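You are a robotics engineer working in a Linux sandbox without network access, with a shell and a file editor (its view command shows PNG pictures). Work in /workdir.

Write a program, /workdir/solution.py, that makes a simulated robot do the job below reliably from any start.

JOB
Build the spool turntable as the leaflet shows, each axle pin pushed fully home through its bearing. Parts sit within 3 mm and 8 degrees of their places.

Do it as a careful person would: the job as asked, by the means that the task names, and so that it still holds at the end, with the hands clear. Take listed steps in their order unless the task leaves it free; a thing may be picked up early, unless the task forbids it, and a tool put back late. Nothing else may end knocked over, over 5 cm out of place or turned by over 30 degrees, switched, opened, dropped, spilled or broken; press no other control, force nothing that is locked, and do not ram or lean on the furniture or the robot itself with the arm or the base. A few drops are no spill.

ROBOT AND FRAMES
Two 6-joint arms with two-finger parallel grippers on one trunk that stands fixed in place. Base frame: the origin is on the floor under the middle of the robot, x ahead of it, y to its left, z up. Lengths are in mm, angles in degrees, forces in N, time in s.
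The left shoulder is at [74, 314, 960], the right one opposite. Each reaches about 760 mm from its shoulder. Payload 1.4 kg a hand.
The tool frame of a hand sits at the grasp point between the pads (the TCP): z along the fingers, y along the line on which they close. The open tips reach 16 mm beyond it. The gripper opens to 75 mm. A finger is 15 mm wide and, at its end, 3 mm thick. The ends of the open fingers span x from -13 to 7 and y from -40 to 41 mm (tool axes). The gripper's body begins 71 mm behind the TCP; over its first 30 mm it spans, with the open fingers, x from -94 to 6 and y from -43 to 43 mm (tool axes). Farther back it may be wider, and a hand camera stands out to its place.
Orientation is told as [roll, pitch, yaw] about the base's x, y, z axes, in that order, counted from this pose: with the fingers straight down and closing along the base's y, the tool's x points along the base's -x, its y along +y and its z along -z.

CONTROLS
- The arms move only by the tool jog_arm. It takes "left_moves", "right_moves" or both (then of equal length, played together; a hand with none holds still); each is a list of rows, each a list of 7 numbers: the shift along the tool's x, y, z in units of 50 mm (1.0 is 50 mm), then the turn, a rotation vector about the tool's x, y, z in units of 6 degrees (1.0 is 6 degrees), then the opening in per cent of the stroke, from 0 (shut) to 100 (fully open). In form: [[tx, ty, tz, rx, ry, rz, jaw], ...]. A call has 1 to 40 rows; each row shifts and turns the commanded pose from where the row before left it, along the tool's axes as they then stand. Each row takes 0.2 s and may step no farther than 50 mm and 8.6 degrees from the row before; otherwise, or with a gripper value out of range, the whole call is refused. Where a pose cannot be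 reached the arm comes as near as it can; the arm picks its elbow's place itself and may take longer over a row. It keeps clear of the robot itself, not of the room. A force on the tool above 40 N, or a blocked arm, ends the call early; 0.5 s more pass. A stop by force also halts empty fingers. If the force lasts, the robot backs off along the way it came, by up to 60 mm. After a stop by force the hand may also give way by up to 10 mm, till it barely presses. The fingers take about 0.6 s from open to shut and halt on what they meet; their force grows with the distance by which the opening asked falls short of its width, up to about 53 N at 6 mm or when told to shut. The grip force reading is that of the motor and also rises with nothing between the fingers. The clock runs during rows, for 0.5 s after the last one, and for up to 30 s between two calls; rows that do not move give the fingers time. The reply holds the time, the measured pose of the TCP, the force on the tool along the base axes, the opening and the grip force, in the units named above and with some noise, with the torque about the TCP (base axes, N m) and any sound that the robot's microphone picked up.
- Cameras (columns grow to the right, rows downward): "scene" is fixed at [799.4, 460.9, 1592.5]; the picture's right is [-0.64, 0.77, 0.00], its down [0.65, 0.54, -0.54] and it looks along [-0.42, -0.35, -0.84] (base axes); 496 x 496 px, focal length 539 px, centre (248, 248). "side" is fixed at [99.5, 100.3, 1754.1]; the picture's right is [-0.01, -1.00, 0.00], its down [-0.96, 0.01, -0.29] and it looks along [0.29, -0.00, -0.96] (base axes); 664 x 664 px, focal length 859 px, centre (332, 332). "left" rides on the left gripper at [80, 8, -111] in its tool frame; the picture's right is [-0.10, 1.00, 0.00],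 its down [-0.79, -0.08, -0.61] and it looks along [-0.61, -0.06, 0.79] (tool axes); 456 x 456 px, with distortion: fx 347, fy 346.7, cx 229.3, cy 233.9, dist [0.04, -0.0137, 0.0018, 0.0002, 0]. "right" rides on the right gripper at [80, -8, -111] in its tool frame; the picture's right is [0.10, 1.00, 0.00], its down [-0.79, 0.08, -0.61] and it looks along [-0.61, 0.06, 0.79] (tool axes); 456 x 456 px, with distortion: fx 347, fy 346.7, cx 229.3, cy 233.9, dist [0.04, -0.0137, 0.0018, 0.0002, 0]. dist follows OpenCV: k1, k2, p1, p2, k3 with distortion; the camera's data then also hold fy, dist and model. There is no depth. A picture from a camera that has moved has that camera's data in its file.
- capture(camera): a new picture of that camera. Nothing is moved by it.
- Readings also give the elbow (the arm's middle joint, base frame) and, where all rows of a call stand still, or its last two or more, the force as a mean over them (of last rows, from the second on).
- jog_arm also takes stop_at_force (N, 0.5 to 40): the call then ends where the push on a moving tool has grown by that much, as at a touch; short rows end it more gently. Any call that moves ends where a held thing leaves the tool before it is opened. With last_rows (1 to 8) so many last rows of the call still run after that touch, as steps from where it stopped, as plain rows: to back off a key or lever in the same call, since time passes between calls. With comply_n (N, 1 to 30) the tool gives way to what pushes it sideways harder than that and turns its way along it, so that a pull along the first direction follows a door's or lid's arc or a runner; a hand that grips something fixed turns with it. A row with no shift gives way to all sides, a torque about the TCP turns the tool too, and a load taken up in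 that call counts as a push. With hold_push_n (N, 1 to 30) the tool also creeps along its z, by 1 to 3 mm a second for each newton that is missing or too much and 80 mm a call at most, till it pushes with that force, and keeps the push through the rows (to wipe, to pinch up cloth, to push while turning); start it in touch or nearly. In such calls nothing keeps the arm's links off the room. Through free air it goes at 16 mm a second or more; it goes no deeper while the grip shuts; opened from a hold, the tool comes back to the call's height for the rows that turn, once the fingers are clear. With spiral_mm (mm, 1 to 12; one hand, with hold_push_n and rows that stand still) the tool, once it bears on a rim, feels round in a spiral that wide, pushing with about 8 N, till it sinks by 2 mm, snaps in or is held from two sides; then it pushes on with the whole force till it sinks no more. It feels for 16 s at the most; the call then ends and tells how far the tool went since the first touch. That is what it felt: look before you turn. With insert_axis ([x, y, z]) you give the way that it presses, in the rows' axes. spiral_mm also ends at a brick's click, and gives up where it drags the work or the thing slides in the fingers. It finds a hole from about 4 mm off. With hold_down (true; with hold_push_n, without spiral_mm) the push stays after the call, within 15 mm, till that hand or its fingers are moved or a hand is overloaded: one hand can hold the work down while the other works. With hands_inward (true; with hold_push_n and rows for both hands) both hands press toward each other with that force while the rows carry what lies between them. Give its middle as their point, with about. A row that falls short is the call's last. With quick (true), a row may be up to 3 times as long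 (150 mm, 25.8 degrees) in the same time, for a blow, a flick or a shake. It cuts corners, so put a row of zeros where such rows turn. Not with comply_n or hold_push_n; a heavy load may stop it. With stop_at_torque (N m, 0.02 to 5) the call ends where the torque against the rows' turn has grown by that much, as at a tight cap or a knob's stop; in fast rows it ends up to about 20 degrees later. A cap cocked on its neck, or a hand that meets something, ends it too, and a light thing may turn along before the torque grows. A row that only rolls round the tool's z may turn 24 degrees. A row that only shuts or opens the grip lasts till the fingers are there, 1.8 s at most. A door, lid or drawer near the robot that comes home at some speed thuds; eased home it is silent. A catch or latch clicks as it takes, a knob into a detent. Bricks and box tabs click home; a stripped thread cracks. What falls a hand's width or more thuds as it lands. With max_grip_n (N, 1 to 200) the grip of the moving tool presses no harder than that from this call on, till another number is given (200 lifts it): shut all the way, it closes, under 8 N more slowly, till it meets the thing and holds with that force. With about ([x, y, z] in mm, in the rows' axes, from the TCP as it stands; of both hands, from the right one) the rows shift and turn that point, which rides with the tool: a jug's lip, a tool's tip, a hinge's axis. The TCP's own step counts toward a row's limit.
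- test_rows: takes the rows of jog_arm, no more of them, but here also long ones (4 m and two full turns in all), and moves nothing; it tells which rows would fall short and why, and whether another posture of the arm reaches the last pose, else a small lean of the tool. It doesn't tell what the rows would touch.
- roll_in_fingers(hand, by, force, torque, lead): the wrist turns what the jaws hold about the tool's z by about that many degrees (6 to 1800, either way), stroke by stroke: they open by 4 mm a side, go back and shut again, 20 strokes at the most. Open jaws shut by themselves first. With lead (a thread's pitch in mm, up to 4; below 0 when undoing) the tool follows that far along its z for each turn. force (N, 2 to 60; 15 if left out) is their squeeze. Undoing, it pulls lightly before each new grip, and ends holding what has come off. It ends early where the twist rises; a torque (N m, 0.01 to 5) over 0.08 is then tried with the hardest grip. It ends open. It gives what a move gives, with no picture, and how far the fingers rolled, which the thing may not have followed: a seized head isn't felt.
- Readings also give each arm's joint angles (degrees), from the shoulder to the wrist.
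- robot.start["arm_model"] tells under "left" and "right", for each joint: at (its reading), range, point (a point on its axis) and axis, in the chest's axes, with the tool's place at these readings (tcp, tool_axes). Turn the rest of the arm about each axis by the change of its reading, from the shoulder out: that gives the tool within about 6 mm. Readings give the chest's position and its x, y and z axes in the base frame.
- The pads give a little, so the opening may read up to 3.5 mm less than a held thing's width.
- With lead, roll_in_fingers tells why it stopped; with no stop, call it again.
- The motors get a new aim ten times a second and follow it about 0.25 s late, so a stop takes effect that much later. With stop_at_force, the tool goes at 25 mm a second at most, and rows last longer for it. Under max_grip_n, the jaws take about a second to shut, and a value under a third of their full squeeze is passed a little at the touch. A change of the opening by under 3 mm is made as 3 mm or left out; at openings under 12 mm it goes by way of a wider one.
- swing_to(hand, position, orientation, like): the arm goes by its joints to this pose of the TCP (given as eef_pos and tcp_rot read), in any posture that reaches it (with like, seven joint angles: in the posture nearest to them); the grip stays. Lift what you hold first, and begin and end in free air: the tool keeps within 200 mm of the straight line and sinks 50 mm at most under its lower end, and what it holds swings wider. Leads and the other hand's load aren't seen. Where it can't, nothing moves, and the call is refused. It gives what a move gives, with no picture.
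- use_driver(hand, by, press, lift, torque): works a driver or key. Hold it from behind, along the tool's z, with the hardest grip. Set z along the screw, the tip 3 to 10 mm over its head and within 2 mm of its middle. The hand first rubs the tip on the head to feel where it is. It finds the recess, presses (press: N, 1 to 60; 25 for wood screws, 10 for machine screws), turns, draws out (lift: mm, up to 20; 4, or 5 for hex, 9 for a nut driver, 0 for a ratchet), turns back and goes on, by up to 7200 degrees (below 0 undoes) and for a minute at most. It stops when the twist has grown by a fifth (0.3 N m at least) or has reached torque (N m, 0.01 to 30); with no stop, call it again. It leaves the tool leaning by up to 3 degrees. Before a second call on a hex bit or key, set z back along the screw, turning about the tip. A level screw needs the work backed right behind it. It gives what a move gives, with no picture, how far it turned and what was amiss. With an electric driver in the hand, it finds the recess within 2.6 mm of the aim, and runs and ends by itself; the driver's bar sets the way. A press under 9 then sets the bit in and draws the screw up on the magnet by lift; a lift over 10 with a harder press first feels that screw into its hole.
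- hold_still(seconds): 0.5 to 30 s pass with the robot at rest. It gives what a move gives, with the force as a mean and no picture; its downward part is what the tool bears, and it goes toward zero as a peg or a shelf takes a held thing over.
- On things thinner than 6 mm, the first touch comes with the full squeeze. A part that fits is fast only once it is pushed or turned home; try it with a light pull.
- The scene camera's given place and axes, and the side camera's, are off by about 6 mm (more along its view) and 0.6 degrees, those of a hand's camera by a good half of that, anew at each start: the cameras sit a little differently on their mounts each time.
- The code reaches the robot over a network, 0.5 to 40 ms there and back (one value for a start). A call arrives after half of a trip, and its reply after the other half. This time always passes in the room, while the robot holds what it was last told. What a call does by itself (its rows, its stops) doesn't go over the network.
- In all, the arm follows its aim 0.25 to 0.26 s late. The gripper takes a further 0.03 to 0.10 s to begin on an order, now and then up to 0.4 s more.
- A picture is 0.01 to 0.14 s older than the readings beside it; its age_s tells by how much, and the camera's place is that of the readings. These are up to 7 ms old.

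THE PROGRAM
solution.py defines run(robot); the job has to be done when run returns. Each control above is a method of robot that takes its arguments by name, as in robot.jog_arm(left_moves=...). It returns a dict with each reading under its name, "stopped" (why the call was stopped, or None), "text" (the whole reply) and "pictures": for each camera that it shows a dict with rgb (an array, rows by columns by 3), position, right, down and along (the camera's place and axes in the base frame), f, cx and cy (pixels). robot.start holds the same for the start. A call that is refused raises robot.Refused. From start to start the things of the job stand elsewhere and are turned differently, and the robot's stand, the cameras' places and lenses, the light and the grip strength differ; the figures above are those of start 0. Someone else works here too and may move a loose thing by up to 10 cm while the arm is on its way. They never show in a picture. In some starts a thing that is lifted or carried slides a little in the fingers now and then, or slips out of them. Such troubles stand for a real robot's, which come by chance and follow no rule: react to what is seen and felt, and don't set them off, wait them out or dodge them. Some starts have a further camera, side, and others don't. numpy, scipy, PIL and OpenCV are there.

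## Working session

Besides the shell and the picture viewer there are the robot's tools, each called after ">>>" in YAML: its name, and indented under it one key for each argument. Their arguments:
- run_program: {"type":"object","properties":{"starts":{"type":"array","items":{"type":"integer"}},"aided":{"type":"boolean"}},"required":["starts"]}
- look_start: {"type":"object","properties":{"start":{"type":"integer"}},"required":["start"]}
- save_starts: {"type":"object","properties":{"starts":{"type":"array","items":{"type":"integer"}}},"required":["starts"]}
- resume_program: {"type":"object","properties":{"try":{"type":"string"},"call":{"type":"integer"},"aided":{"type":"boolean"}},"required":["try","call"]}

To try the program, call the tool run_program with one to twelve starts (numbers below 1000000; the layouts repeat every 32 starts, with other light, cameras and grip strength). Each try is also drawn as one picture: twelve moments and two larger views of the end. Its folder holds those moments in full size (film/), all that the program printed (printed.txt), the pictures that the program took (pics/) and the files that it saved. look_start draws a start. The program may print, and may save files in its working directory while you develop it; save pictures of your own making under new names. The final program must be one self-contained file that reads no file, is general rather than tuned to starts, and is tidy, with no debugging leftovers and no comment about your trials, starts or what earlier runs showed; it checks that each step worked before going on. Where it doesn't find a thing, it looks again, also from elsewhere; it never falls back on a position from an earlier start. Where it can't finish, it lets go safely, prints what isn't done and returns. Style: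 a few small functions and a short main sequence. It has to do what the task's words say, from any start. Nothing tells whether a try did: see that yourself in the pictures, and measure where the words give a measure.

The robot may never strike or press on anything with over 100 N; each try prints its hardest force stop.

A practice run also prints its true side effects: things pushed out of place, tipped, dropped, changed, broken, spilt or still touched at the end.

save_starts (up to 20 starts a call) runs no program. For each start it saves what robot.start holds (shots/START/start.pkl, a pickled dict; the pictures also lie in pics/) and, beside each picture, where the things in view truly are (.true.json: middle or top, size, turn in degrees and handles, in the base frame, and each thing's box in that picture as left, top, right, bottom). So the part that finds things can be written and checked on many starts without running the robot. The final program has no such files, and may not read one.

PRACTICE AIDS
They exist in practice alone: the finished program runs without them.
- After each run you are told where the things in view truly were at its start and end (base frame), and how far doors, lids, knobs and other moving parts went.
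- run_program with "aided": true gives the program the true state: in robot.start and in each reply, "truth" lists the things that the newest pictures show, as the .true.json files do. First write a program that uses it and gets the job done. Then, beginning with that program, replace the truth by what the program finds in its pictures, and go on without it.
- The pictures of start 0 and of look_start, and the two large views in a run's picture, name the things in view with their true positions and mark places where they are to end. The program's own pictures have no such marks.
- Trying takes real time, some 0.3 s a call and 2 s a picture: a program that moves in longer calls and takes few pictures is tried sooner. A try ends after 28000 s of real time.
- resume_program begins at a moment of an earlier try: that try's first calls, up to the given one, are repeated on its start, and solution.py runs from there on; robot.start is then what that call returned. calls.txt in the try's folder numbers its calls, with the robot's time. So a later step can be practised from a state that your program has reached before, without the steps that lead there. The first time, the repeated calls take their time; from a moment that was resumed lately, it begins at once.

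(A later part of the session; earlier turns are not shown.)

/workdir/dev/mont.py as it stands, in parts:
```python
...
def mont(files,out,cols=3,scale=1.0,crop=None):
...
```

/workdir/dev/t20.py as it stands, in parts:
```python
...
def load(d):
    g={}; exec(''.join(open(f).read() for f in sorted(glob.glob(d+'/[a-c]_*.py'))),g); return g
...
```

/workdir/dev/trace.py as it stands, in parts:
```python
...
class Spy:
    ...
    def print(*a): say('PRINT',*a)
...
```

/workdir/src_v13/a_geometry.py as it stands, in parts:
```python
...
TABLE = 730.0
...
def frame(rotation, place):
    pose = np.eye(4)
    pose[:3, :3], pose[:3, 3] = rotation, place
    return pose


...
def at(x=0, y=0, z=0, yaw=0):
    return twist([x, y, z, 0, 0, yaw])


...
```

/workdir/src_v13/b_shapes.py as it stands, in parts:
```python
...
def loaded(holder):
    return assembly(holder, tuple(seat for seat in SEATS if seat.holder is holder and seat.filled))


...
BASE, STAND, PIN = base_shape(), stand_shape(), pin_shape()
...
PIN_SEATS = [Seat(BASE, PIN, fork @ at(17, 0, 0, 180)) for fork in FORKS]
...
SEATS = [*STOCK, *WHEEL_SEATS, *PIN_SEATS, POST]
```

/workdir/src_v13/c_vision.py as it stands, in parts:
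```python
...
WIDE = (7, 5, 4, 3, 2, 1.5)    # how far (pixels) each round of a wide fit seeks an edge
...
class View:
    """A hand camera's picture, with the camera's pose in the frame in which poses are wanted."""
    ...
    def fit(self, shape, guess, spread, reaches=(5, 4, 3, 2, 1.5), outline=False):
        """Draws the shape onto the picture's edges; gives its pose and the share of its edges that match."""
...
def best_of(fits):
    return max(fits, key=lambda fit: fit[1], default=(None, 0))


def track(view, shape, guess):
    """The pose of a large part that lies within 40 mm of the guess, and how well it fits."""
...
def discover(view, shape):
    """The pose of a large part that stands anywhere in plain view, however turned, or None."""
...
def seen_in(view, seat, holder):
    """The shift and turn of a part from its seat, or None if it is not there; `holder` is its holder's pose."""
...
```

>>> run_program:
  starts: [4201,4202,4203,4204,4205,4206,4207,4208,4209,4210,4211,4212]

```text
start 4201: the program ran to its end; ended at 901 s after 404 calls; force stops 0; side effects: none; picture: runs/048_start4201/film.png
truly, at the start (base frame, mm): teal turntable base middle [390.0, 62.0, 748.0], turned -154.0 degrees; skate bearing middle [529.0, 175.0, 750.0], turned -144.0 degrees; yellow axle pin middle [398.0, 295.0, 745.0], turned -108.0 degrees; skate bearing middle [530.0, 129.0, 750.0], turned -145.0 degrees; yellow axle pin middle [384.0, 251.0, 745.0], turned -108.0 degrees; skate bearing middle [531.0, 83.0, 750.0], turned -145.0 degrees; yellow axle pin middle [369.0, 207.0, 745.0], turned -108.0 degrees; skate bearing middle [533.0, 39.0, 751.0], turned -88.0 degrees; orange spool platter middle [500.0, -159.0, 746.0], turned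 149.0 degrees; pin board middle [383.0, 251.0, 736.0], turned -108.0 degrees; bearing stand middle [531.0, 107.0, 741.0], turned -88.0 degrees; red scrap tray middle [510.0, 570.0, 741.0], turned -90.0 degrees; turntable leaflet middle [729.0, 235.0, 863.0], turned -90.0 degrees
truly, at the end (base frame, mm): teal turntable base middle [414.0, -14.0, 748.0], turned -74.0 degrees; skate bearing middle [457.0, -2.0, 746.0], turned -74.0 degrees; yellow axle pin middle [464.0, 0.0, 747.0], turned 106.0 degrees; skate bearing middle [381.0, 18.0, 747.0], turned 44.0 degrees; yellow axle pin middle [376.0, 23.0, 747.0], turned -134.0 degrees; skate bearing middle [402.0, -59.0, 746.0], turned -12.0 degrees; yellow axle pin middle [401.0, -66.0, 747.0], turned -14.0 degrees; skate bearing middle [414.0, -14.0, 761.0], turned -101.0 degrees; orange spool platter middle [414.0, -14.0, 774.0], turned 172.0 degrees; pin board middle [383.0, 251.0, 736.0], turned -108.0 degrees; red scrap tray middle [510.0, 570.0, 741.0], turned -90.0 degrees; bearing stand middle [528.0, 110.0, 741.0], turned -89.0 degrees

start 4202: the program ran to its end; ended at 1092 s after 492 calls; force stops 0; side effects: none; picture: runs/048_start4202/film.png
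truly, at the start (base frame, mm): teal turntable base middle [575.0, -143.0, 748.0], turned -94.0 degrees; skate bearing middle [589.0, 179.0, 750.0], turned -167.0 degrees; yellow axle pin middle [435.0, 160.0, 745.0], turned -113.0 degrees; skate bearing middle [573.0, 136.0, 750.0], turned -168.0 degrees; yellow axle pin middle [417.0, 118.0, 745.0], turned -113.0 degrees; skate bearing middle [556.0, 93.0, 750.0], turned -168.0 degrees; yellow axle pin middle [399.0, 75.0, 745.0], turned -113.0 degrees; skate bearing middle [541.0, 52.0, 751.0], turned -111.0 degrees; orange spool platter middle [502.0, -337.0, 746.0], turned -105.0 degrees; knurled collar middle [450.0, 650.0, 736.0], turned -90.0 degrees; blue silicone sock middle [520.0, 600.0, 744.0], turned -90.0 degrees; red scrap tray middle [560.0, 470.0, 741.0], turned -90.0 degrees; pin board middle [417.0, 118.0, 736.0], turned -113.0 degrees; orange cooling duct middle [610.0, 610.0, 748.0], turned -90.0 degrees
truly, at the end (base frame, mm): teal turntable base middle [451.0, -48.0, 748.0], turned 50.0 degrees; skate bearing middle [416.0, -19.0, 746.0], turned 50.0 degrees; yellow axle pin middle [500.0, -29.0, 747.0], turned 112.0 degrees; skate bearing middle [494.0, -32.0, 746.0], turned 111.0 degrees; yellow axle pin middle [410.0, -14.0, 747.0], turned -129.0 degrees; skate bearing middle [443.0, -93.0, 746.0], turned 170.0 degrees; yellow axle pin middle [441.0, -100.0, 747.0], turned -10.0 degrees; skate bearing middle [450.0, -48.0, 761.0], turned -122.0 degrees; orange spool platter middle [450.0, -48.0, 774.0], turned -67.0 degrees; pin board middle [417.0, 118.0, 736.0], turned -113.0 degrees; red scrap tray middle [560.0, 470.0, 741.0], turned -90.0 degrees; blue silicone sock middle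 [520.0, 600.0, 744.0], turned -90.0 degrees

start 4203: the program ran to its end; ended at 857 s after 383 calls; force stops 0; side effects: none; picture: runs/048_start4203/film.png
truly, at the start (base frame, mm): teal turntable base middle [380.0, 62.0, 748.0], turned -110.0 degrees; skate bearing middle [505.0, 287.0, 750.0], turned -133.0 degrees; yellow axle pin middle [378.0, 372.0, 745.0], turned -102.0 degrees; skate bearing middle [515.0, 242.0, 750.0], turned -134.0 degrees; yellow axle pin middle [368.0, 327.0, 745.0], turned -102.0 degrees; skate bearing middle [525.0, 197.0, 750.0], turned -135.0 degrees; yellow axle pin middle [358.0, 282.0, 745.0], turned -102.0 degrees; skate bearing middle [534.0, 154.0, 751.0], turned -78.0 degrees; orange spool platter middle [357.0, -172.0, 746.0], turned -117.0 degrees; pin board middle [368.0, 327.0, 736.0], turned -102.0 degrees; bearing stand middle [520.0, 220.0, 741.0], turned -78.0 degrees; red scrap tray middle [460.0, 620.0, 741.0], turned -90.0 degrees; turntable leaflet middle [679.0, 285.0, 863.0], turned -90.0 degrees
truly, at the end (base frame, mm): teal turntable base middle [433.0, 57.0, 748.0], turned 54.0 degrees; skate bearing middle [396.0, 83.0, 746.0], turned -125.0 degrees; yellow axle pin middle [482.0, 79.0, 747.0], turned 115.0 degrees; skate bearing middle [475.0, 76.0, 746.0], turned -67.0 degrees; yellow axle pin middle [390.0, 88.0, 747.0], turned -126.0 degrees; skate bearing middle [428.0, 12.0, 746.0], turned 174.0 degrees; yellow axle pin middle [428.0, 4.0, 747.0], turned -6.0 degrees; skate bearing middle [433.0, 57.0, 761.0], turned -91.0 degrees; orange spool platter middle [432.0, 57.0, 774.0], turned -96.0 degrees; pin board middle [368.0, 327.0, 736.0], turned -102.0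 degrees; bearing stand middle [519.0, 221.0, 741.0], turned -78.0 degrees; red scrap tray middle [460.0, 620.0, 741.0], turned -90.0 degrees; turntable leaflet middle [679.0, 285.0, 863.0], turned -90.0 degrees

start 4204: the program ran to its end; ended at 762 s after 347 calls; force stops 0; side effects: none; picture: runs/048_start4204/film.png
truly, at the start (base frame, mm): teal turntable base middle [522.0, 68.0, 748.0], turned 89.0 degrees; skate bearing middle [607.0, 317.0, 750.0], turned -156.0 degrees; yellow axle pin middle [497.0, 328.0, 745.0], turned -96.0 degrees; skate bearing middle [599.0, 271.0, 750.0], turned -157.0 degrees; yellow axle pin middle [493.0, 283.0, 745.0], turned -96.0 degrees; skate bearing middle [591.0, 226.0, 750.0], turned -157.0 degrees; yellow axle pin middle [488.0, 237.0, 745.0], turned -96.0 degrees; skate bearing middle [583.0, 183.0, 751.0], turned -100.0 degrees; orange spool platter middle [518.0, -133.0, 746.0], turned 143.0 degrees; pin board middle [492.0, 283.0, 736.0], turned -96.0 degrees
truly, at the end (base frame, mm): teal turntable base middle [498.0, 57.0, 748.0], turned -175.0 degrees; skate bearing middle [457.0, 76.0, 746.0], turned -115.0 degrees; yellow axle pin middle [542.0, 87.0, 747.0], turned 125.0 degrees; skate bearing middle [536.0, 83.0, 746.0], turned 125.0 degrees; yellow axle pin middle [450.0, 79.0, 747.0], turned -115.0 degrees; skate bearing middle [502.0, 11.0, 746.0], turned 6.0 degrees; yellow axle pin middle [503.0, 4.0, 747.0], turned 5.0 degrees; skate bearing middle [498.0, 57.0, 761.0], turned -115.0 degrees; orange spool platter middle [498.0, 57.0, 774.0], turned 161.0 degrees; pin board middle [492.0, 283.0, 736.0], turned -96.0 degrees; bearing stand middle [594.0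, 251.0, 741.0], turned -100.0 degrees

start 4205: the program ran to its end; ended at 846 s after 384 calls; force stops 0; side effects: none; picture: runs/048_start4205/film.png
truly, at the start (base frame, mm): teal turntable base middle [449.0, -52.0, 748.0], turned -29.0 degrees; skate bearing middle [574.0, 211.0, 750.0], turned -160.0 degrees; yellow axle pin middle [375.0, 243.0, 745.0], turned -93.0 degrees; skate bearing middle [563.0, 167.0, 750.0], turned -161.0 degrees; yellow axle pin middle [372.0, 197.0, 745.0], turned -93.0 degrees; skate bearing middle [552.0, 122.0, 750.0], turned -161.0 degrees; yellow axle pin middle [370.0, 151.0, 745.0], turned -93.0 degrees; skate bearing middle [541.0, 79.0, 751.0], turned -104.0 degrees; orange spool platter middle [495.0, -252.0, 746.0], turned 171.0 degrees; pin board middle [372.0, 197.0, 736.0], turned -93.0 degrees; bearing stand middle [557.0, 145.0, 741.0], turned -104.0 degrees; red scrap tray middle [510.0, 520.0, 741.0], turned -90.0 degrees; turntable leaflet middle [729.0, 185.0, 863.0], turned -90.0 degrees
truly, at the end (base frame, mm): teal turntable base middle [411.0, 8.0, 748.0], turned 167.0 degrees; skate bearing middle [378.0, 39.0, 746.0], turned 47.0 degrees; yellow axle pin middle [400.0, -44.0, 747.0], turned -12.0 degrees; skate bearing middle [401.0, -37.0, 746.0], turned -12.0 degrees; yellow axle pin middle [373.0, 44.0, 747.0], turned -133.0 degrees; skate bearing middle [455.0, 22.0, 746.0], turned 109.0 degrees; yellow axle pin middle [462.0, 24.0, 747.0], turned 108.0 degrees; skate bearing middle [411.0, 8.0, 761.0], turned -121.0 degrees; orange spool platter middle [411.0, 8.0, 774.0], turned -155.0 degrees; pin board middle [372.0, 197.0, 736.0], turned -93.0 degrees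; red scrap tray middle [510.0, 520.0, 741.0], turned -90.0 degrees; bearing stand middle [557.0, 145.0, 741.0], turned -104.0 degrees

start 4206: the program ran to its end; ended at 1100 s after 493 calls; force stops 0; side effects: none; picture: runs/048_start4206/film.png
truly, at the start (base frame, mm): teal turntable base middle [386.0, -46.0, 748.0], turned -107.0 degrees; skate bearing middle [508.0, 99.0, 750.0], turned -131.0 degrees; yellow axle pin middle [341.0, 192.0, 745.0], turned -77.0 degrees; skate bearing middle [520.0, 54.0, 750.0], turned -131.0 degrees; yellow axle pin middle [351.0, 147.0, 745.0], turned -77.0 degrees; skate bearing middle [532.0, 10.0, 750.0], turned -132.0 degrees; yellow axle pin middle [361.0, 102.0, 745.0], turned -77.0 degrees; skate bearing middle [544.0, -32.0, 751.0], turned -75.0 degrees; orange spool platter middle [487.0, -339.0, 746.0], turned -44.0 degrees; knurled collar middle [400.0, 650.0, 736.0], turned -90.0 degrees; blue silicone sock middle [470.0, 600.0, 744.0], turned -90.0 degrees; red scrap tray middle [510.0, 470.0, 741.0], turned -90.0 degrees; orange cooling duct middle [560.0, 610.0, 748.0], turned -90.0 degrees; bearing stand middle [526.0, 33.0, 741.0], turned -75.0 degrees; pin board middle [351.0, 147.0, 736.0], turned -77.0 degrees; control unit leaflet middle [731.0, 565.0, 863.0], turned 90.0 degrees
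truly, at the end (base frame, mm): teal turntable base middle [418.0, -31.0, 748.0], turned 44.0 degrees; skate bearing middle [462.0, -20.0, 746.0], turned -76.0 degrees; yellow axle pin middle [469.0, -18.0, 747.0], turned 103.0 degrees; skate bearing middle [386.0, 2.0, 746.0], turned 44.0 degrees; yellow axle pin middle [381.0, 7.0, 747.0], turned -135.0 degrees; skate bearing middle [405.0, -75.0, 747.0], turned 164.0 degrees; yellow axle pin middle [403.0, -82.0, 747.0], turned -16.0 degrees; skate bearing middle [417.0, -31.0, 761.0], turned -80.0 degrees; orange spool platter middle [417.0, -31.0, 774.0], turned -2.0 degrees; pin board middle [351.0, 147.0, 736.0], turned -77.0 degrees; red scrap tray middle [510.0, 470.0, 741.0], turned -90.0 degrees

start 4207: the program ran to its end; ended at 1065 s after 478 calls; force stops 0; side effects: none; picture: runs/048_start4207/film.png
truly, at the start (base frame, mm): teal turntable base middle [537.0, 15.0, 748.0], turned 29.0 degrees; skate bearing middle [583.0, 331.0, 750.0], turned -147.0 degrees; yellow axle pin middle [486.0, 255.0, 745.0], turned -115.0 degrees; skate bearing middle [582.0, 285.0, 750.0], turned -148.0 degrees; yellow axle pin middle [467.0, 213.0, 745.0], turned -115.0 degrees; skate bearing middle [580.0, 239.0, 750.0], turned -148.0 degrees; yellow axle pin middle [447.0, 171.0, 745.0], turned -115.0 degrees; skate bearing middle [579.0, 195.0, 751.0], turned -92.0 degrees; orange spool platter middle [555.0, -168.0, 746.0], turned 165.0 degrees; pin board middle [466.0, 213.0, 736.0], turned -115.0 degrees; bearing stand middle [581.0, 263.0, 741.0], turned -92.0 degrees
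truly, at the end (base frame, mm): teal turntable base middle [512.0, 10.0, 748.0], turned -67.0 degrees; skate bearing middle [506.0, -36.0, 746.0], turned 173.0 degrees; yellow axle pin middle [505.0, -43.0, 747.0], turned -6.0 degrees; skate bearing middle [476.0, 38.0, 746.0], turned 53.0 degrees; yellow axle pin middle [470.0, 42.0, 747.0], turned -129.0 degrees; skate bearing middle [554.0, 27.0, 746.0], turned 112.0 degrees; yellow axle pin middle [561.0, 30.0, 746.0], turned 111.0 degrees; skate bearing middle [512.0, 10.0, 761.0], turned -114.0 degrees; orange spool platter middle [512.0, 10.0, 774.0], turned -178.0 degrees; pin board middle [466.0, 213.0, 736.0], turned -115.0 degrees; bearing stand middle [581.0, 264.0, 741.0], turned -92.0 degrees; red scrap tray middle [610.0, 570.0, 741.0], turned -90.0 degrees

start 4208: the program ran to its end; ended at 1068 s after 486 calls; force stops 0; side effects: none; picture: runs/048_start4208/film.png
truly, at the start (base frame, mm): teal turntable base middle [431.0, 129.0, 748.0], turned -114.0 degrees; skate bearing middle [483.0, 427.0, 750.0], turned -127.0 degrees; yellow axle pin middle [371.0, 433.0, 745.0], turned -81.0 degrees; skate bearing middle [498.0, 384.0, 750.0], turned -127.0 degrees; yellow axle pin middle [378.0, 388.0, 745.0], turned -81.0 degrees; skate bearing middle [513.0, 340.0, 750.0], turned -128.0 degrees; yellow axle pin middle [386.0, 342.0, 745.0], turned -81.0 degrees; skate bearing middle [527.0, 298.0, 751.0], turned -71.0 degrees; orange spool platter middle [457.0, -101.0, 746.0], turned 4.0 degrees; pin board middle [378.0, 388.0, 736.0], turned -81.0 degrees; bearing stand middle [505.0, 363.0, 741.0], turned -71.0 degrees; turntable leaflet middle [679.0, 335.0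, 863.0], turned -90.0 degrees
truly, at the end (base frame, mm): teal turntable base middle [432.0, 70.0, 748.0], turned 57.0 degrees; skate bearing middle [393.0, 94.0, 746.0], turned -122.0 degrees; yellow axle pin middle [479.0, 94.0, 747.0], turned 117.0 degrees; skate bearing middle [472.0, 91.0, 747.0], turned 118.0 degrees; yellow axle pin middle [387.0, 98.0, 747.0], turned -124.0 degrees; skate bearing middle [430.0, 24.0, 746.0], turned -2.0 degrees; yellow axle pin middle [429.0, 17.0, 747.0], turned -3.0 degrees; skate bearing middle [431.0, 69.0, 761.0], turned -104.0 degrees; orange spool platter middle [431.0, 69.0, 774.0], turned 23.0 degrees; pin board middle [378.0, 388.0, 736.0], turned -81.0 degrees; bearing stand middle [504.0, 364.0, 741.0], turned -71.0 degrees; red scrap tray middle [460.0, 670.0, 741.0], turned -90.0 degrees; turntable leaflet middle [679.0, 335.0, 863.0], turned -90.0 degrees
Trying again: the left hand did not get into line with the base.

start 4209: the program ran to its end; ended at 1053 s after 470 calls; force stops 0; side effects: none; picture: runs/048_start4209/film.png
truly, at the start (base frame, mm): teal turntable base middle [465.0, 146.0, 748.0], turned 110.0 degrees; skate bearing middle [660.0, 279.0, 750.0], turned -168.0 degrees; yellow axle pin middle [478.0, 389.0, 745.0], turned -90.0 degrees; skate bearing middle [643.0, 236.0, 750.0], turned -168.0 degrees; yellow axle pin middle [478.0, 343.0, 745.0], turned -90.0 degrees; skate bearing middle [626.0, 193.0, 750.0], turned -169.0 degrees; yellow axle pin middle [478.0, 297.0, 745.0], turned -90.0 degrees; skate bearing middle [609.0, 152.0, 751.0], turned -112.0 degrees; orange spool platter middle [523.0, -93.0, 746.0], turned 27.0 degrees; pin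 board middle [477.0, 343.0, 736.0], turned -90.0 degrees; bearing stand middle [635.0, 215.0, 741.0], turned -112.0 degrees; red scrap tray middle [610.0, 670.0, 741.0], turned -90.0 degrees
truly, at the end (base frame, mm): teal turntable base middle [499.0, 78.0, 748.0], turned -60.0 degrees; skate bearing middle [499.0, 33.0, 746.0], turned 0.0 degrees; yellow axle pin middle [498.0, 25.0, 747.0], turned 0.0 degrees; skate bearing middle [460.0, 101.0, 746.0], turned -120.0 degrees; yellow axle pin middle [453.0, 106.0, 747.0], turned -121.0 degrees; skate bearing middle [539.0, 101.0, 746.0], turned 120.0 degrees; yellow axle pin middle [545.0, 105.0, 747.0], turned 122.0 degrees; skate bearing middle [499.0, 78.0, 761.0], turned -125.0 degrees; orange spool platter middle [498.0, 78.0, 774.0], turned 43.0 degrees; pin board middle [477.0, 343.0, 736.0], turned -90.0 degrees

start 4210: the program ran to its end; ended at 895 s after 396 calls; force stops 0; side effects: none; picture: runs/048_start4210/film.png
truly, at the start (base frame, mm): teal turntable base middle [423.0, 21.0, 748.0], turned 99.0 degrees; skate bearing middle [482.0, 324.0, 750.0], turned -142.0 degrees; yellow axle pin middle [358.0, 286.0, 745.0], turned -92.0 degrees; skate bearing middle [484.0, 279.0, 750.0], turned -143.0 degrees; yellow axle pin middle [356.0, 240.0, 745.0], turned -92.0 degrees; skate bearing middle [487.0, 233.0, 750.0], turned -143.0 degrees; yellow axle pin middle [354.0, 194.0, 745.0], turned -92.0 degrees; skate bearing middle [489.0, 189.0, 751.0], turned -87.0 degrees; orange spool platter middle [462.0, -200.0, 746.0], turned -156.0 degrees; pin board middle [356.0, 240.0, 736.0], turned -92.0 degrees; bearing stand middle [486.0, 257.0, 741.0], turned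 -87.0 degrees; red scrap tray middle [510.0, 570.0, 741.0], turned -90.0 degrees; turntable leaflet middle [729.0, 235.0, 863.0], turned -90.0 degrees
truly, at the end (base frame, mm): teal turntable base middle [426.0, 23.0, 748.0], turned 167.0 degrees; skate bearing middle [469.0, 37.0, 747.0], turned -74.0 degrees; yellow axle pin middle [387.0, 59.0, 747.0], turned -133.0 degrees; skate bearing middle [393.0, 54.0, 746.0], turned 47.0 degrees; yellow axle pin middle [477.0, 39.0, 747.0], turned 107.0 degrees; skate bearing middle [416.0, -21.0, 746.0], turned 167.0 degrees; yellow axle pin middle [414.0, -29.0, 747.0], turned -12.0 degrees; orange spool platter middle [425.0, 23.0, 774.0], turned -129.0 degrees; pin board middle [356.0, 240.0, 736.0], turned -92.0 degrees; bearing stand middle [485.0, 257.0, 741.0], turned -87.0 degrees; red scrap tray middle [510.0, 570.0, 741.0], turned -90.0 degrees
Trying again: the pin is not in its seat.
Trying again: the pin has dropped into a seat of the base.

start 4211: the program ran to its end; ended at 1005 s after 460 calls; force stops 0; side effects: none; picture: runs/048_start4211/film.png
truly, at the start (base frame, mm): teal turntable base middle [344.0, 65.0, 748.0], turned 122.0 degrees; skate bearing middle [532.0, 249.0, 750.0], turned -166.0 degrees; yellow axle pin middle [303.0, 315.0, 745.0], turned -93.0 degrees; skate bearing middle [517.0, 206.0, 750.0], turned -166.0 degrees; yellow axle pin middle [301.0, 269.0, 745.0], turned -93.0 degrees; skate bearing middle [501.0, 163.0, 750.0], turned -167.0 degrees; yellow axle pin middle [298.0, 223.0, 745.0], turned -93.0 degrees; skate bearing middle [486.0, 121.0, 751.0], turned -110.0 degrees; orange spool platter middle [370.0, -216.0, 746.0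], turned 168.0 degrees; pin board middle [300.0, 269.0, 736.0], turned -93.0 degrees; bearing stand middle [509.0, 185.0, 741.0], turned -110.0 degrees; turntable leaflet middle [679.0, 285.0, 863.0], turned -90.0 degrees; red scrap tray middle [460.0, 620.0, 741.0], turned -90.0 degrees
truly, at the end (base frame, mm): teal turntable base middle [416.0, -4.0, 748.0], turned 51.0 degrees; skate bearing middle [380.0, 25.0, 747.0], turned -129.0 degrees; yellow axle pin middle [407.0, -56.0, 747.0], turned -9.0 degrees; skate bearing middle [408.0, -50.0, 746.0], turned -9.0 degrees; yellow axle pin middle [374.0, 30.0, 747.0], turned -130.0 degrees; skate bearing middle [458.0, 12.0, 746.0], turned -69.0 degrees; yellow axle pin middle [465.0, 15.0, 747.0], turned 112.0 degrees; skate bearing middle [415.0, -4.0, 761.0], turned -126.0 degrees; orange spool platter middle [415.0, -4.0, 774.0], turned -167.0 degrees; pin board middle [300.0, 269.0, 736.0], turned -93.0 degrees; red scrap tray middle [460.0, 620.0, 741.0], turned -90.0 degrees; bearing stand middle [509.0, 185.0, 741.0], turned -110.0 degrees; turntable leaflet middle [679.0, 285.0, 863.0], turned -90.0 degrees

start 4212: the program ran to its end; ended at 1048 s after 472 calls; force stops 0; side effects: none; picture: runs/048_start4212/film.png
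truly, at the start (base frame, mm): teal turntable base middle [515.0, -32.0, 748.0], turned -64.0 degrees; skate bearing middle [557.0, 327.0, 750.0], turned -152.0 degrees; yellow axle pin middle [398.0, 332.0, 745.0], turned -57.0 degrees; skate bearing middle [552.0, 281.0, 750.0], turned -153.0 degrees; yellow axle pin middle [423.0, 293.0, 745.0], turned -57.0 degrees; skate bearing middle [547.0, 235.0, 750.0], turned -154.0 degrees; yellow axle pin middle [448.0, 255.0, 745.0], turned -57.0 degrees; skate bearing middle [542.0, 191.0, 751.0], turned -97.0 degrees; orange spool platter middle [521.0, -234.0, 746.0], turned 80.0 degrees; pin board middle [422.0, 293.0, 736.0], turned -57.0 degrees; bearing stand middle [549.0, 259.0, 741.0], turned -97.0 degrees; turntable leaflet middle [779.0, 285.0, 863.0], turned -90.0 degrees; red scrap tray middle [560.0, 620.0, 741.0], turned -90.0 degrees
truly, at the end (base frame, mm): teal turntable base middle [451.0, 26.0, 748.0], turned 175.0 degrees; skate bearing middle [413.0, 52.0, 746.0], turned 55.0 degrees; yellow axle pin middle [447.0, -27.0, 747.0], turned -3.0 degrees; skate bearing middle [447.0, -19.0, 746.0], turned 175.0 degrees; yellow axle pin middle [407.0, 56.0, 747.0], turned -124.0 degrees; skate bearing middle [492.0, 46.0, 746.0], turned 116.0 degrees; yellow axle pin middle [499.0, 49.0, 746.0], turned 115.0 degrees; skate bearing middle [450.0, 26.0, 761.0], turned -115.0 degrees; orange spool platter middle [450.0, 26.0, 774.0], turned 110.0 degrees; pin board middle [422.0, 293.0, 736.0], turned -57.0 degrees; bearing stand middle [549.0, 259.0, 741.0], turned -96.0 degrees; red scrap tray middle [560.0, 620.0, 741.0], turned -90.0 degrees
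Trying again: the right hand did not get into line with the base.
```

```bash
cd /workdir && python3 - <<'E'
import numpy as np
D={4201:((414,-14),[(457,-2),(381,18),(402,-59)],[(464,0),(376,23),(401,-66)],(414,-14)),
4202:((451,-48),[(416,-19),(494,-32),(443,-93)],[(410,-14),(500,-29),(441,-100)],(450,-48)),
4203:((433,57),[(396,83),(475,76),(428,12)],[(390,88),(482,79),(428,4)],(432,57)),
4204:((498,57),[(457,76),(536,83),(502,11)],[(450,79),(542,87),(503,4)],(498,57)),
4205:((411,8),[(378,39),(401,-37),(455,22)],[(373,44),(400,-44),(462,24)],(411,8)),
4206:((418,-31),[(462,-20),(386,2),(405,-75)],[(469,-18),(381,7),(403,-82)],(417,-31)),
4207:((512,10),[(506,-36),(476,38),(554,27)],[(505,-43),(470,42),(561,30)],(512,10)),
4208:((432,70),[(393,94),(472,91),(430,24)],[(387,98),(479,94),(429,17)],(431,69)),
4209:((499,78),[(499,33),(460,101),(539,101)],[(498,25),(453,106),(545,105)],(498,78)),
4210:((426,23),[(469,37),(393,54),(416,-21)],[(477,39),(387,59),(414,-29)],(425,23)),
4211:((416,-4),[(380,25),(408,-50),(458,12)],[(374,30),(407,-56),(465,15)],(415,-4)),
4212:((451,26),[(413,52),(447,-19),(492,46)],[(407,56),(447,-27),(499,49)],(450,26))}
for k,(b,w,p,t) in D.items():
    n=lambda a:np.linalg.norm(np.subtract(a,b),axis=-1).round(1)
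    print(k,'wheel r',n(w),'pin r',n(p),'platter off',n(t))
E
for s in 4201 4210; do ls runs/048_start$s/pics | grep png | tail -16 | tr '\n' ' '; echo; done; cat runs/048_start42*/printed.txt; cat dev/mont.py
```

```text
4201 wheel r [44.6 46.  46.6] pin r [51.9 53.  53.6] platter off 0.0
4202 wheel r [45.5 45.9 45.7] pin r [53.3 52.6 53. ] platter off 1.0
4203 wheel r [45.2 46.1 45.3] pin r [53.  53.7 53.2] platter off 1.0
4204 wheel r [45.2 46.  46.2] pin r [52.8 53.3 53.2] platter off 0.0
4205 wheel r [45.3 46.1 46.2] pin r [52.3 53.2 53.5] platter off 0.0
4206 wheel r [45.4 46.  45.9] pin r [52.6 53.  53.2] platter off 1.0
4207 wheel r [46.4 45.6 45.3] pin r [53.5 52.8 52.9] platter off 0.0
4208 wheel r [45.8 45.2 46. ] pin r [53.  52.8 53.1] platter off 1.4
4209 wheel r [45.  45.3 46.1] pin r [53.  53.9 53.3] platter off 1.0
4210 wheel r [45.2 45.3 45.1] pin r [53.5 53.1 53.4] platter off 1.0
4211 wheel r [46.2 46.7 44.9] pin r [54.  52.8 52.6] platter off 1.0
4212 wheel r [46.  45.2 45.6] pin r [53.3 53.2 53.2] platter off 1.0
416_left.png 419_left.png 420_left.png 422_left.png 423_left.png 427_right.png 429_right.png 431_right.png 436_left.png 439_left.png 441_left.png 443_left.png 445_left.png 447_left.png 449_left.png 452_left.png 
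410_left.png 411_left.png 414_left.png 415_left.png 419_right.png 421_right.png 423_right.png 428_left.png 430_left.png 432_left.png 435_left.png 437_left.png 439_left.png 441_left.png 443_left.png 446_left.png 
Trying again: the left hand did not get into line with the base.
Trying again: the pin is not in its seat.
Trying again: the pin has dropped into a seat of the base.
Trying again: the right hand did not get into line with the base.
import sys,cv2,numpy as np
def mont(files,out,cols=3,scale=1.0,crop=None):
    ims=[]
    for f in files:
        m=cv2.imread(f) if isinstance(f,str) else f
        if crop: m=m[crop[1]:crop[3],crop[0]:crop[2]]
        m=cv2.resize(m,None,fx=scale,fy=scale,interpolation=cv2.INTER_CUBIC)
        if isinstance(f,str): cv2.putText(m,f.split('/')[-1][:-4],(3,14),0,0.5,(255,0,255),1)
        ims.append(m)
    h=max(m.shape[0] for m in ims);w=max(m.shape[1] for m in ims)
    rows=(len(ims)+cols-1)//cols
    W=np.zeros((h*rows,w*cols,3),np.uint8)
    for i,m in enumerate(ims): W[h*(i//cols):h*(i//cols)+m.shape[0],w*(i%cols):w*(i%cols)+m.shape[1]]=m
    cv2.imwrite(out,W)
if __name__=='__main__':
    mont(sys.argv[4:],sys.argv[1],int(sys.argv[2]),float(sys.argv[3]))
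```

```bash
cd /workdir && python3 - <<'E'
import glob,os,sys,cv2,numpy as np
sys.path.insert(0,'dev'); from mont import mont
A=[];B=[]
for s in range(4201,4213):
    fs=sorted(glob.glob(f'runs/048_start{s}/pics/*_left.png')+glob.glob(f'runs/048_start{s}/pics/*_right.png'),key=lambda f:int(os.path.basename(f).split('_')[0]))
    k=max(i for i,f in enumerate(fs) if 'right' in f)
    for L,f in ((A,fs[k+1]),(B,fs[-1])):
        m=cv2.imread(f)
        hsv=cv2.cvtColor(m,cv2.COLOR_BGR2HSV); t=((hsv[...,0]>80)&(hsv[...,0]<100)&(hsv[...,1]>110)&(hsv[...,2]>60)).astype(np.uint8); t[260:]=0
        _,_,st,c=cv2.connectedComponentsWithStats(t); x,y=c[1+st[1:,4].argmax()].astype(int)
        x=int(np.clip(x,105,350)); y=int(np.clip(y,45,300))
        m=cv2.resize(m[y-45:y+85,x-105:x+105][::-1,::-1],None,fx=2,fy=2,interpolation=cv2.INTER_CUBIC)
        m=(255*(m/255.)**.8).astype(np.uint8); cv2.putText(m,str(s),(3,18),0,.6,(255,0,255),2); L.append(m)
mont(A,'/tmp/a.png',3); mont(B,'/tmp/b.png',3)
E
```

```text
(no output)
```

View /tmp/a.png

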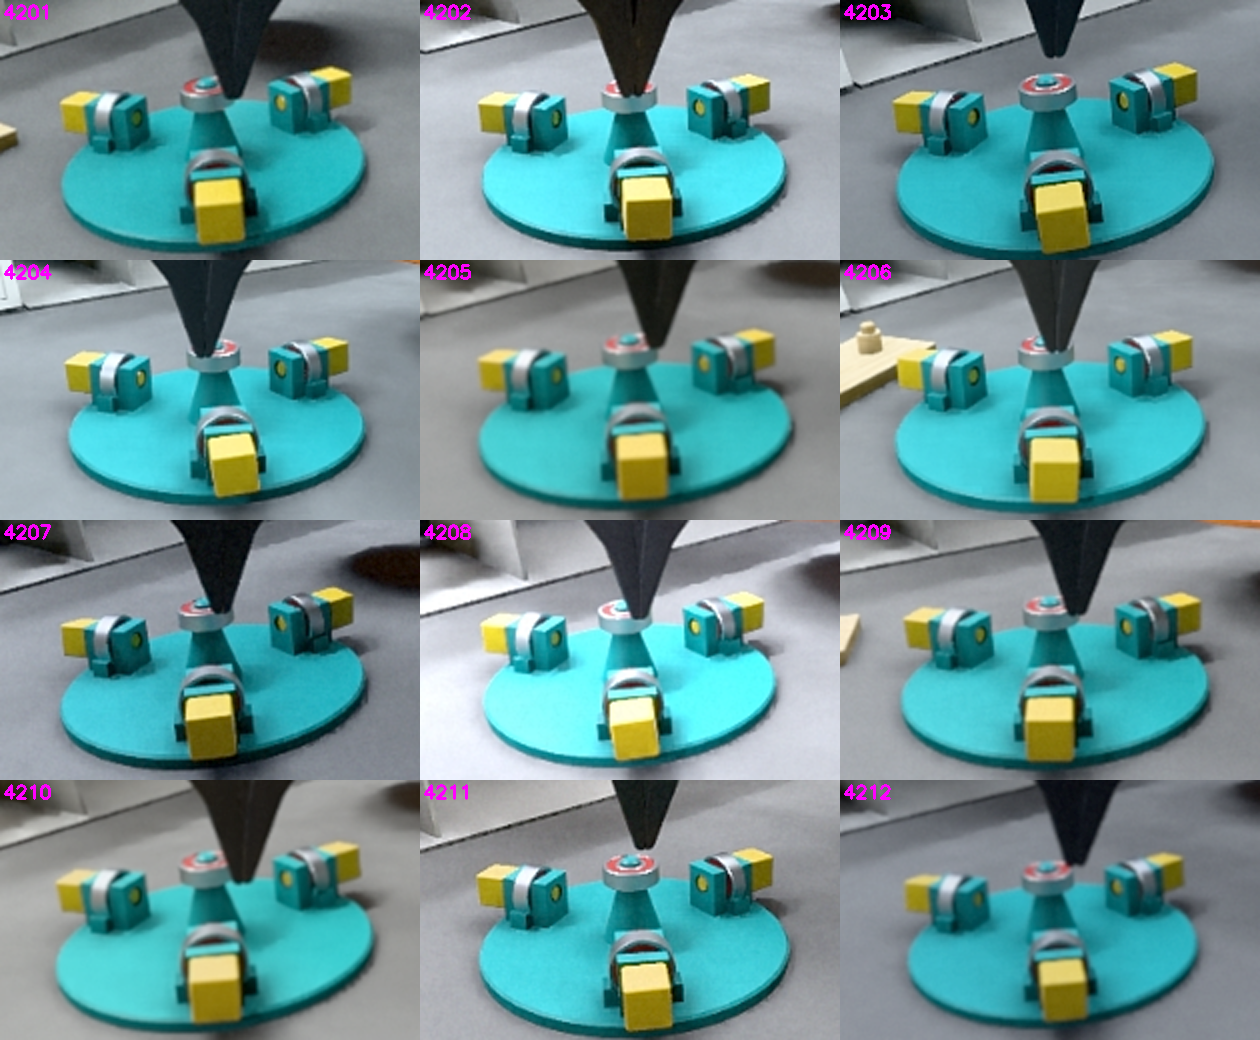

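View /tmp/b.png

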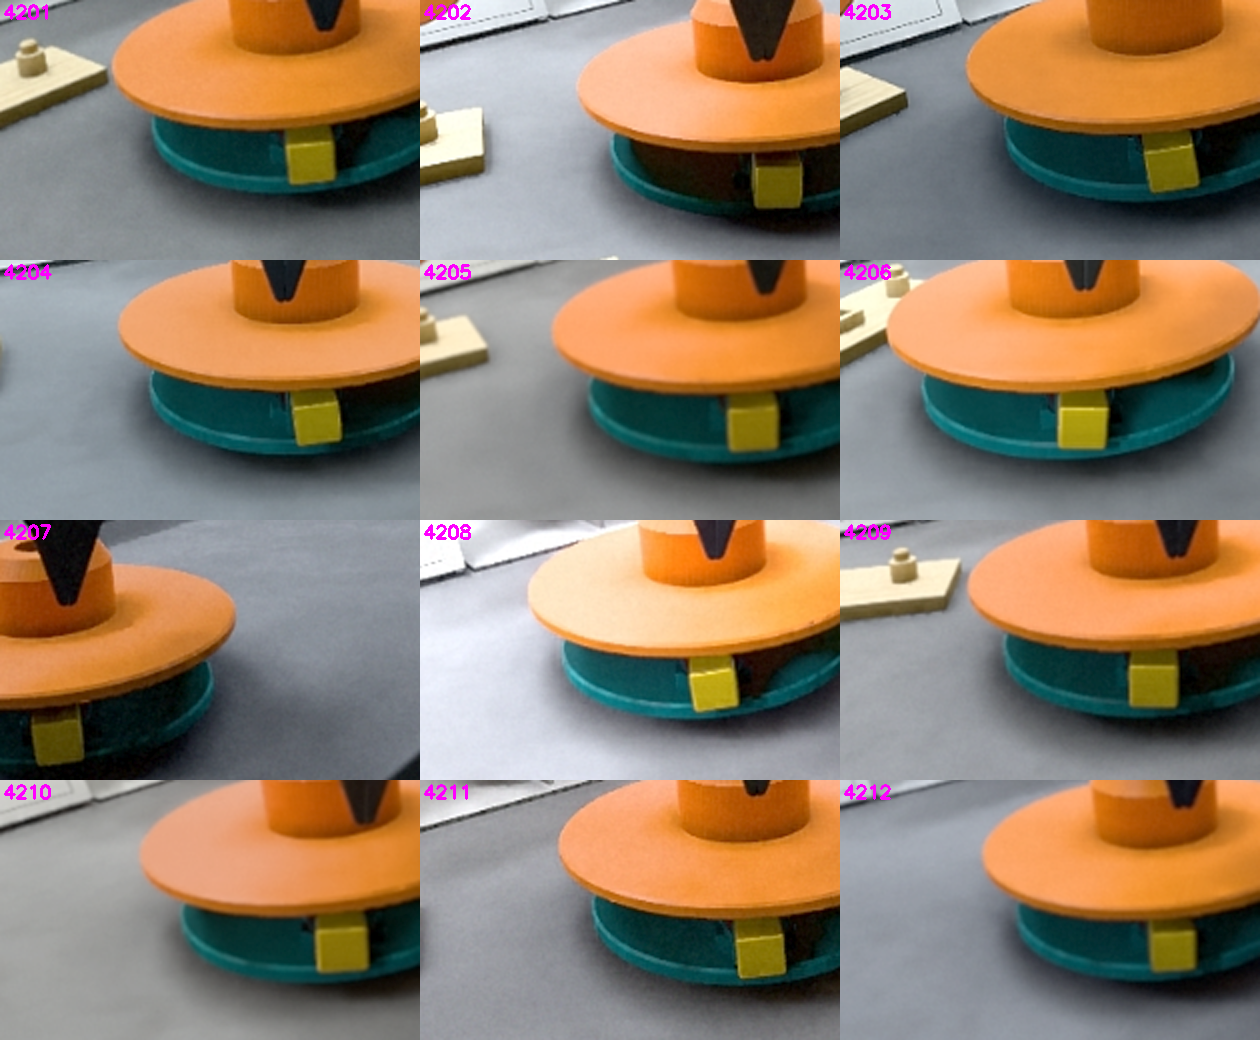

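```bash
cd /workdir && cat > dev/roll_end.py <<'E'
import glob,json,sys,os
exec(''.join(open(f).read() for f in sorted(glob.glob('src/[a-c]_*.py'))))
np.set_printoptions(suppress=True,precision=1,linewidth=200)
def view(f):
    p=json.load(open(f[:-4]+'.json')); p['rgb']=cv2.imread(f)[...,::-1].copy()
    ax=Rotation.from_matrix(np.c_[p['right'],p['down'],p['along']]).as_matrix()
    v=View(p,frame(ax,p['position'])); v.free[365:]=0
    v.free*=1-cv2.dilate(cv2.morphologyEx(((v.brightness<.3)&(v.saturation<.45)).astype(np.uint8),cv2.MORPH_OPEN,np.ones((5,5))),np.ones((3,3)))
    return v
for d in sorted(glob.glob(f'runs/{sys.argv[1]}_start*')):
    fs=sorted(glob.glob(d+'/pics/*_left.png')+glob.glob(d+'/pics/*_right.png'),key=lambda f:int(os.path.basename(f).split('_')[0]))
    k=max(i for i,f in enumerate(fs) if 'right' in f)
    v=view(fs[k-3] if 'left' in fs[k-3] else fs[k-4]); B=discover(v,BASE)
    if B is None: print(d,'no base'); continue
    for s in SEATS: s.filled=s.holder is BASE
    v=view(fs[k+1]); B,q=best_of(track(v,BASE,at(*o)@B) for o in [(0,0,0),(0,0,10),(0,0,-10)])
    near=min(PIN_SEATS,key=lambda s:norm((B@s.pose-v.pose)[:3,3]))
    r=[seen_in(v,s,B) for s in sorted(PIN_SEATS,key=lambda s:s is not near)]
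    w=view(fs[-1]); e=seen_in(w,near,B)
    print(d,f'q{q:.2f} before (gap, roll):',[None if m is None else m[[0,3]] for m in r],'near pin at end:',None if e is None else e[[0,3]])
    for s in SEATS: s.filled=s.holder is not BASE
E
ls runs/048_start4203/pics | tail -3; python3 dev/roll_end.py 048; head -3 runs/048_start4210/calls.txt | cut -c1-200
```

```text
428_left.png
431_left.json
431_left.png
runs/048_start4201 no base
runs/048_start4202 no base
runs/048_start4203 q0.76 before (gap, roll): [array([-1.6, -2.3]), array([-1.2,  0.7]), None] near pin at end: [-2.5 -3.4]
runs/048_start4204 q0.73 before (gap, roll): [array([-2.4, -3.2]), array([-0.3,  5.8]), None] near pin at end: [-5.7 -4.2]
runs/048_start4205 no base
runs/048_start4206 q0.75 before (gap, roll): [array([-2. ,  5.5]), None, None] near pin at end: [-2.9  5.5]
runs/048_start4207 q0.72 before (gap, roll): [array([-2.9, -0.9]), None, array([-0.7, -4.5])] near pin at end: [-2.2 -4.6]
runs/048_start4208 no base
runs/048_start4209 no base
runs/048_start4210 no base
runs/048_start4211 no base
runs/048_start4212 q0.64 before (gap, roll): [array([-2.9,  0.2]), array([-0.5, -3.3]), None] near pin at end: [-1.8  0.7]
1 3.0 s jog_arm
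2 5.5 s jog_arm
3 5.5 s capture
```

```bash
cd /workdir && python3 - <<'E'
s=open('dev/roll_end.py').read()
i=s.index('for d in sorted')
s=s[:i]+'''
TRUE={4201:(414,-14,-74),4202:(451,-48,50),4203:(433,57,54),4204:(498,57,-175),4205:(411,8,167),4206:(418,-31,44),4207:(512,10,-67),4208:(432,70,57),4209:(499,78,-60),4210:(426,23,167),4211:(416,-4,51),4212:(451,26,175)}
for s in SEATS: s.filled=s.holder is BASE
for st,(x,y,yaw) in TRUE.items():
    d=f'runs/048_start{st}'
    fs=sorted(glob.glob(d+'/pics/*_left.png')+glob.glob(d+'/pics/*_right.png'),key=lambda f:int(os.path.basename(f).split('_')[0]))
    k=max(i for i,f in enumerate(fs) if 'right' in f)
    v=view(fs[k+1]); B,q=best_of(track(v,BASE,at(x,y,TABLE+z,yaw+t)) for t in (0,30,60,90) for z in (-12,0,12))
    for _ in range(3): B,q=v.fit(loaded(BASE),B,(5,5,5,3,3,3),WIDE)
    near=min(PIN_SEATS,key=lambda s:norm((B@s.pose-v.pose)[:3,3]))
    r=[seen_in(v,s,B) for s in sorted(PIN_SEATS,key=lambda s:s is not near)]
    w=view(fs[-1]); e=seen_in(w,near,B)
    print(st,f'q{q:.2f} roll before:',[None if m is None else float(m[3].round(1)) for m in r],'near pin at end:',None if e is None else e[3].round(1))
'''
open('dev/roll_end.py','w').write(s)
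E
python3 dev/roll_end.py; python3 - <<'E'
import glob,os,json,numpy as np
fs=sorted(glob.glob('/workdir/runs/048_start4210/pics/*_left.json'),key=lambda f:int(os.path.basename(f).split('_')[0]))
o=[]
for f in fs:
    p=json.load(open(f)); o.append(f"{os.path.basename(f)[:3]}:{p['position'][2]:.0f}")
print(' '.join(o))
E
```

```text
4201 q0.69 roll before: [0.5, None, None] near pin at end: -0.1
4202 q0.73 roll before: [1.1, None, 4.0] near pin at end: 6.5
4203 q0.76 roll before: [-2.3, None, 0.2] near pin at end: -6.0
4204 q0.73 roll before: [-3.2, None, 5.8] near pin at end: -4.2
4205 q0.69 roll before: [0.0, None, None] near pin at end: 3.8
4206 q0.75 roll before: [5.5, None, None] near pin at end: 5.8
4207 q0.72 roll before: [-2.7, None, -4.4] near pin at end: 0.6
4208 q0.73 roll before: [-5.8, None, 5.1] near pin at end: -3.6
4209 q0.70 roll before: [0.9, -2.2, None] near pin at end: 3.7
4210 q0.66 roll before: [1.4, 0.7, None] near pin at end: 6.4
4211 q0.77 roll before: [-0.3, None, 5.9] near pin at end: -1.8
4212 q0.64 roll before: [0.3, None, -3.4] near pin at end: 5.4
000:1056 008:1093 013:921 016:870 018:862 025:906 031:913 033:861 036:852 042:939 044:881 047:874 049:858 053:912 058:916 060:860 063:853 068:932 070:879 075:872 078:860 081:912 085:914 088:860 091:850 096:932 099:877 108:871 111:859 114:912 118:874 120:820 122:815 127:872 129:823 131:817 134:815 136:816 143:924 145:869 149:862 156:914 160:877 163:822 165:815 169:869 172:824 174:815 176:816 178:816 185:923 187:870 189:862 196:913 201:878 203:823 207:815 212:869 214:825 216:816 220:816 223:817 225:818 229:911 230:911 235:922 237:876 240:863 247:911 251:886 254:918 255:918 258:858 262:850 270:904 271:904 274:856 276:847 284:905 285:905 288:853 292:845 300:915 301:914 304:858 306:851 314:904 315:904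 318:902 320:852 325:844 330:904 331:904 334:910 336:854 339:846 345:914 346:914 349:900 351:850 353:843 359:906 360:906 362:904 363:904 365:914 366:914 368:904 369:904 371:901 372:901 376:910 378:854 380:847 384:917 385:917 387:893 389:877 391:868 398:868 400:859 402:855 405:909 407:915 408:915 410:902 411:902 414:902 415:903 428:854 430:854 432:854 435:854 437:854 439:854 441:854 443:854 446:854
```

```bash
cd /workdir && python3 dev/mont.py /tmp/m.png 3 0.9 $(for n in 230 237 240 247 251 255; do echo runs/048_start4210/pics/${n}_left.png; done)
```

```text
(no output)
```

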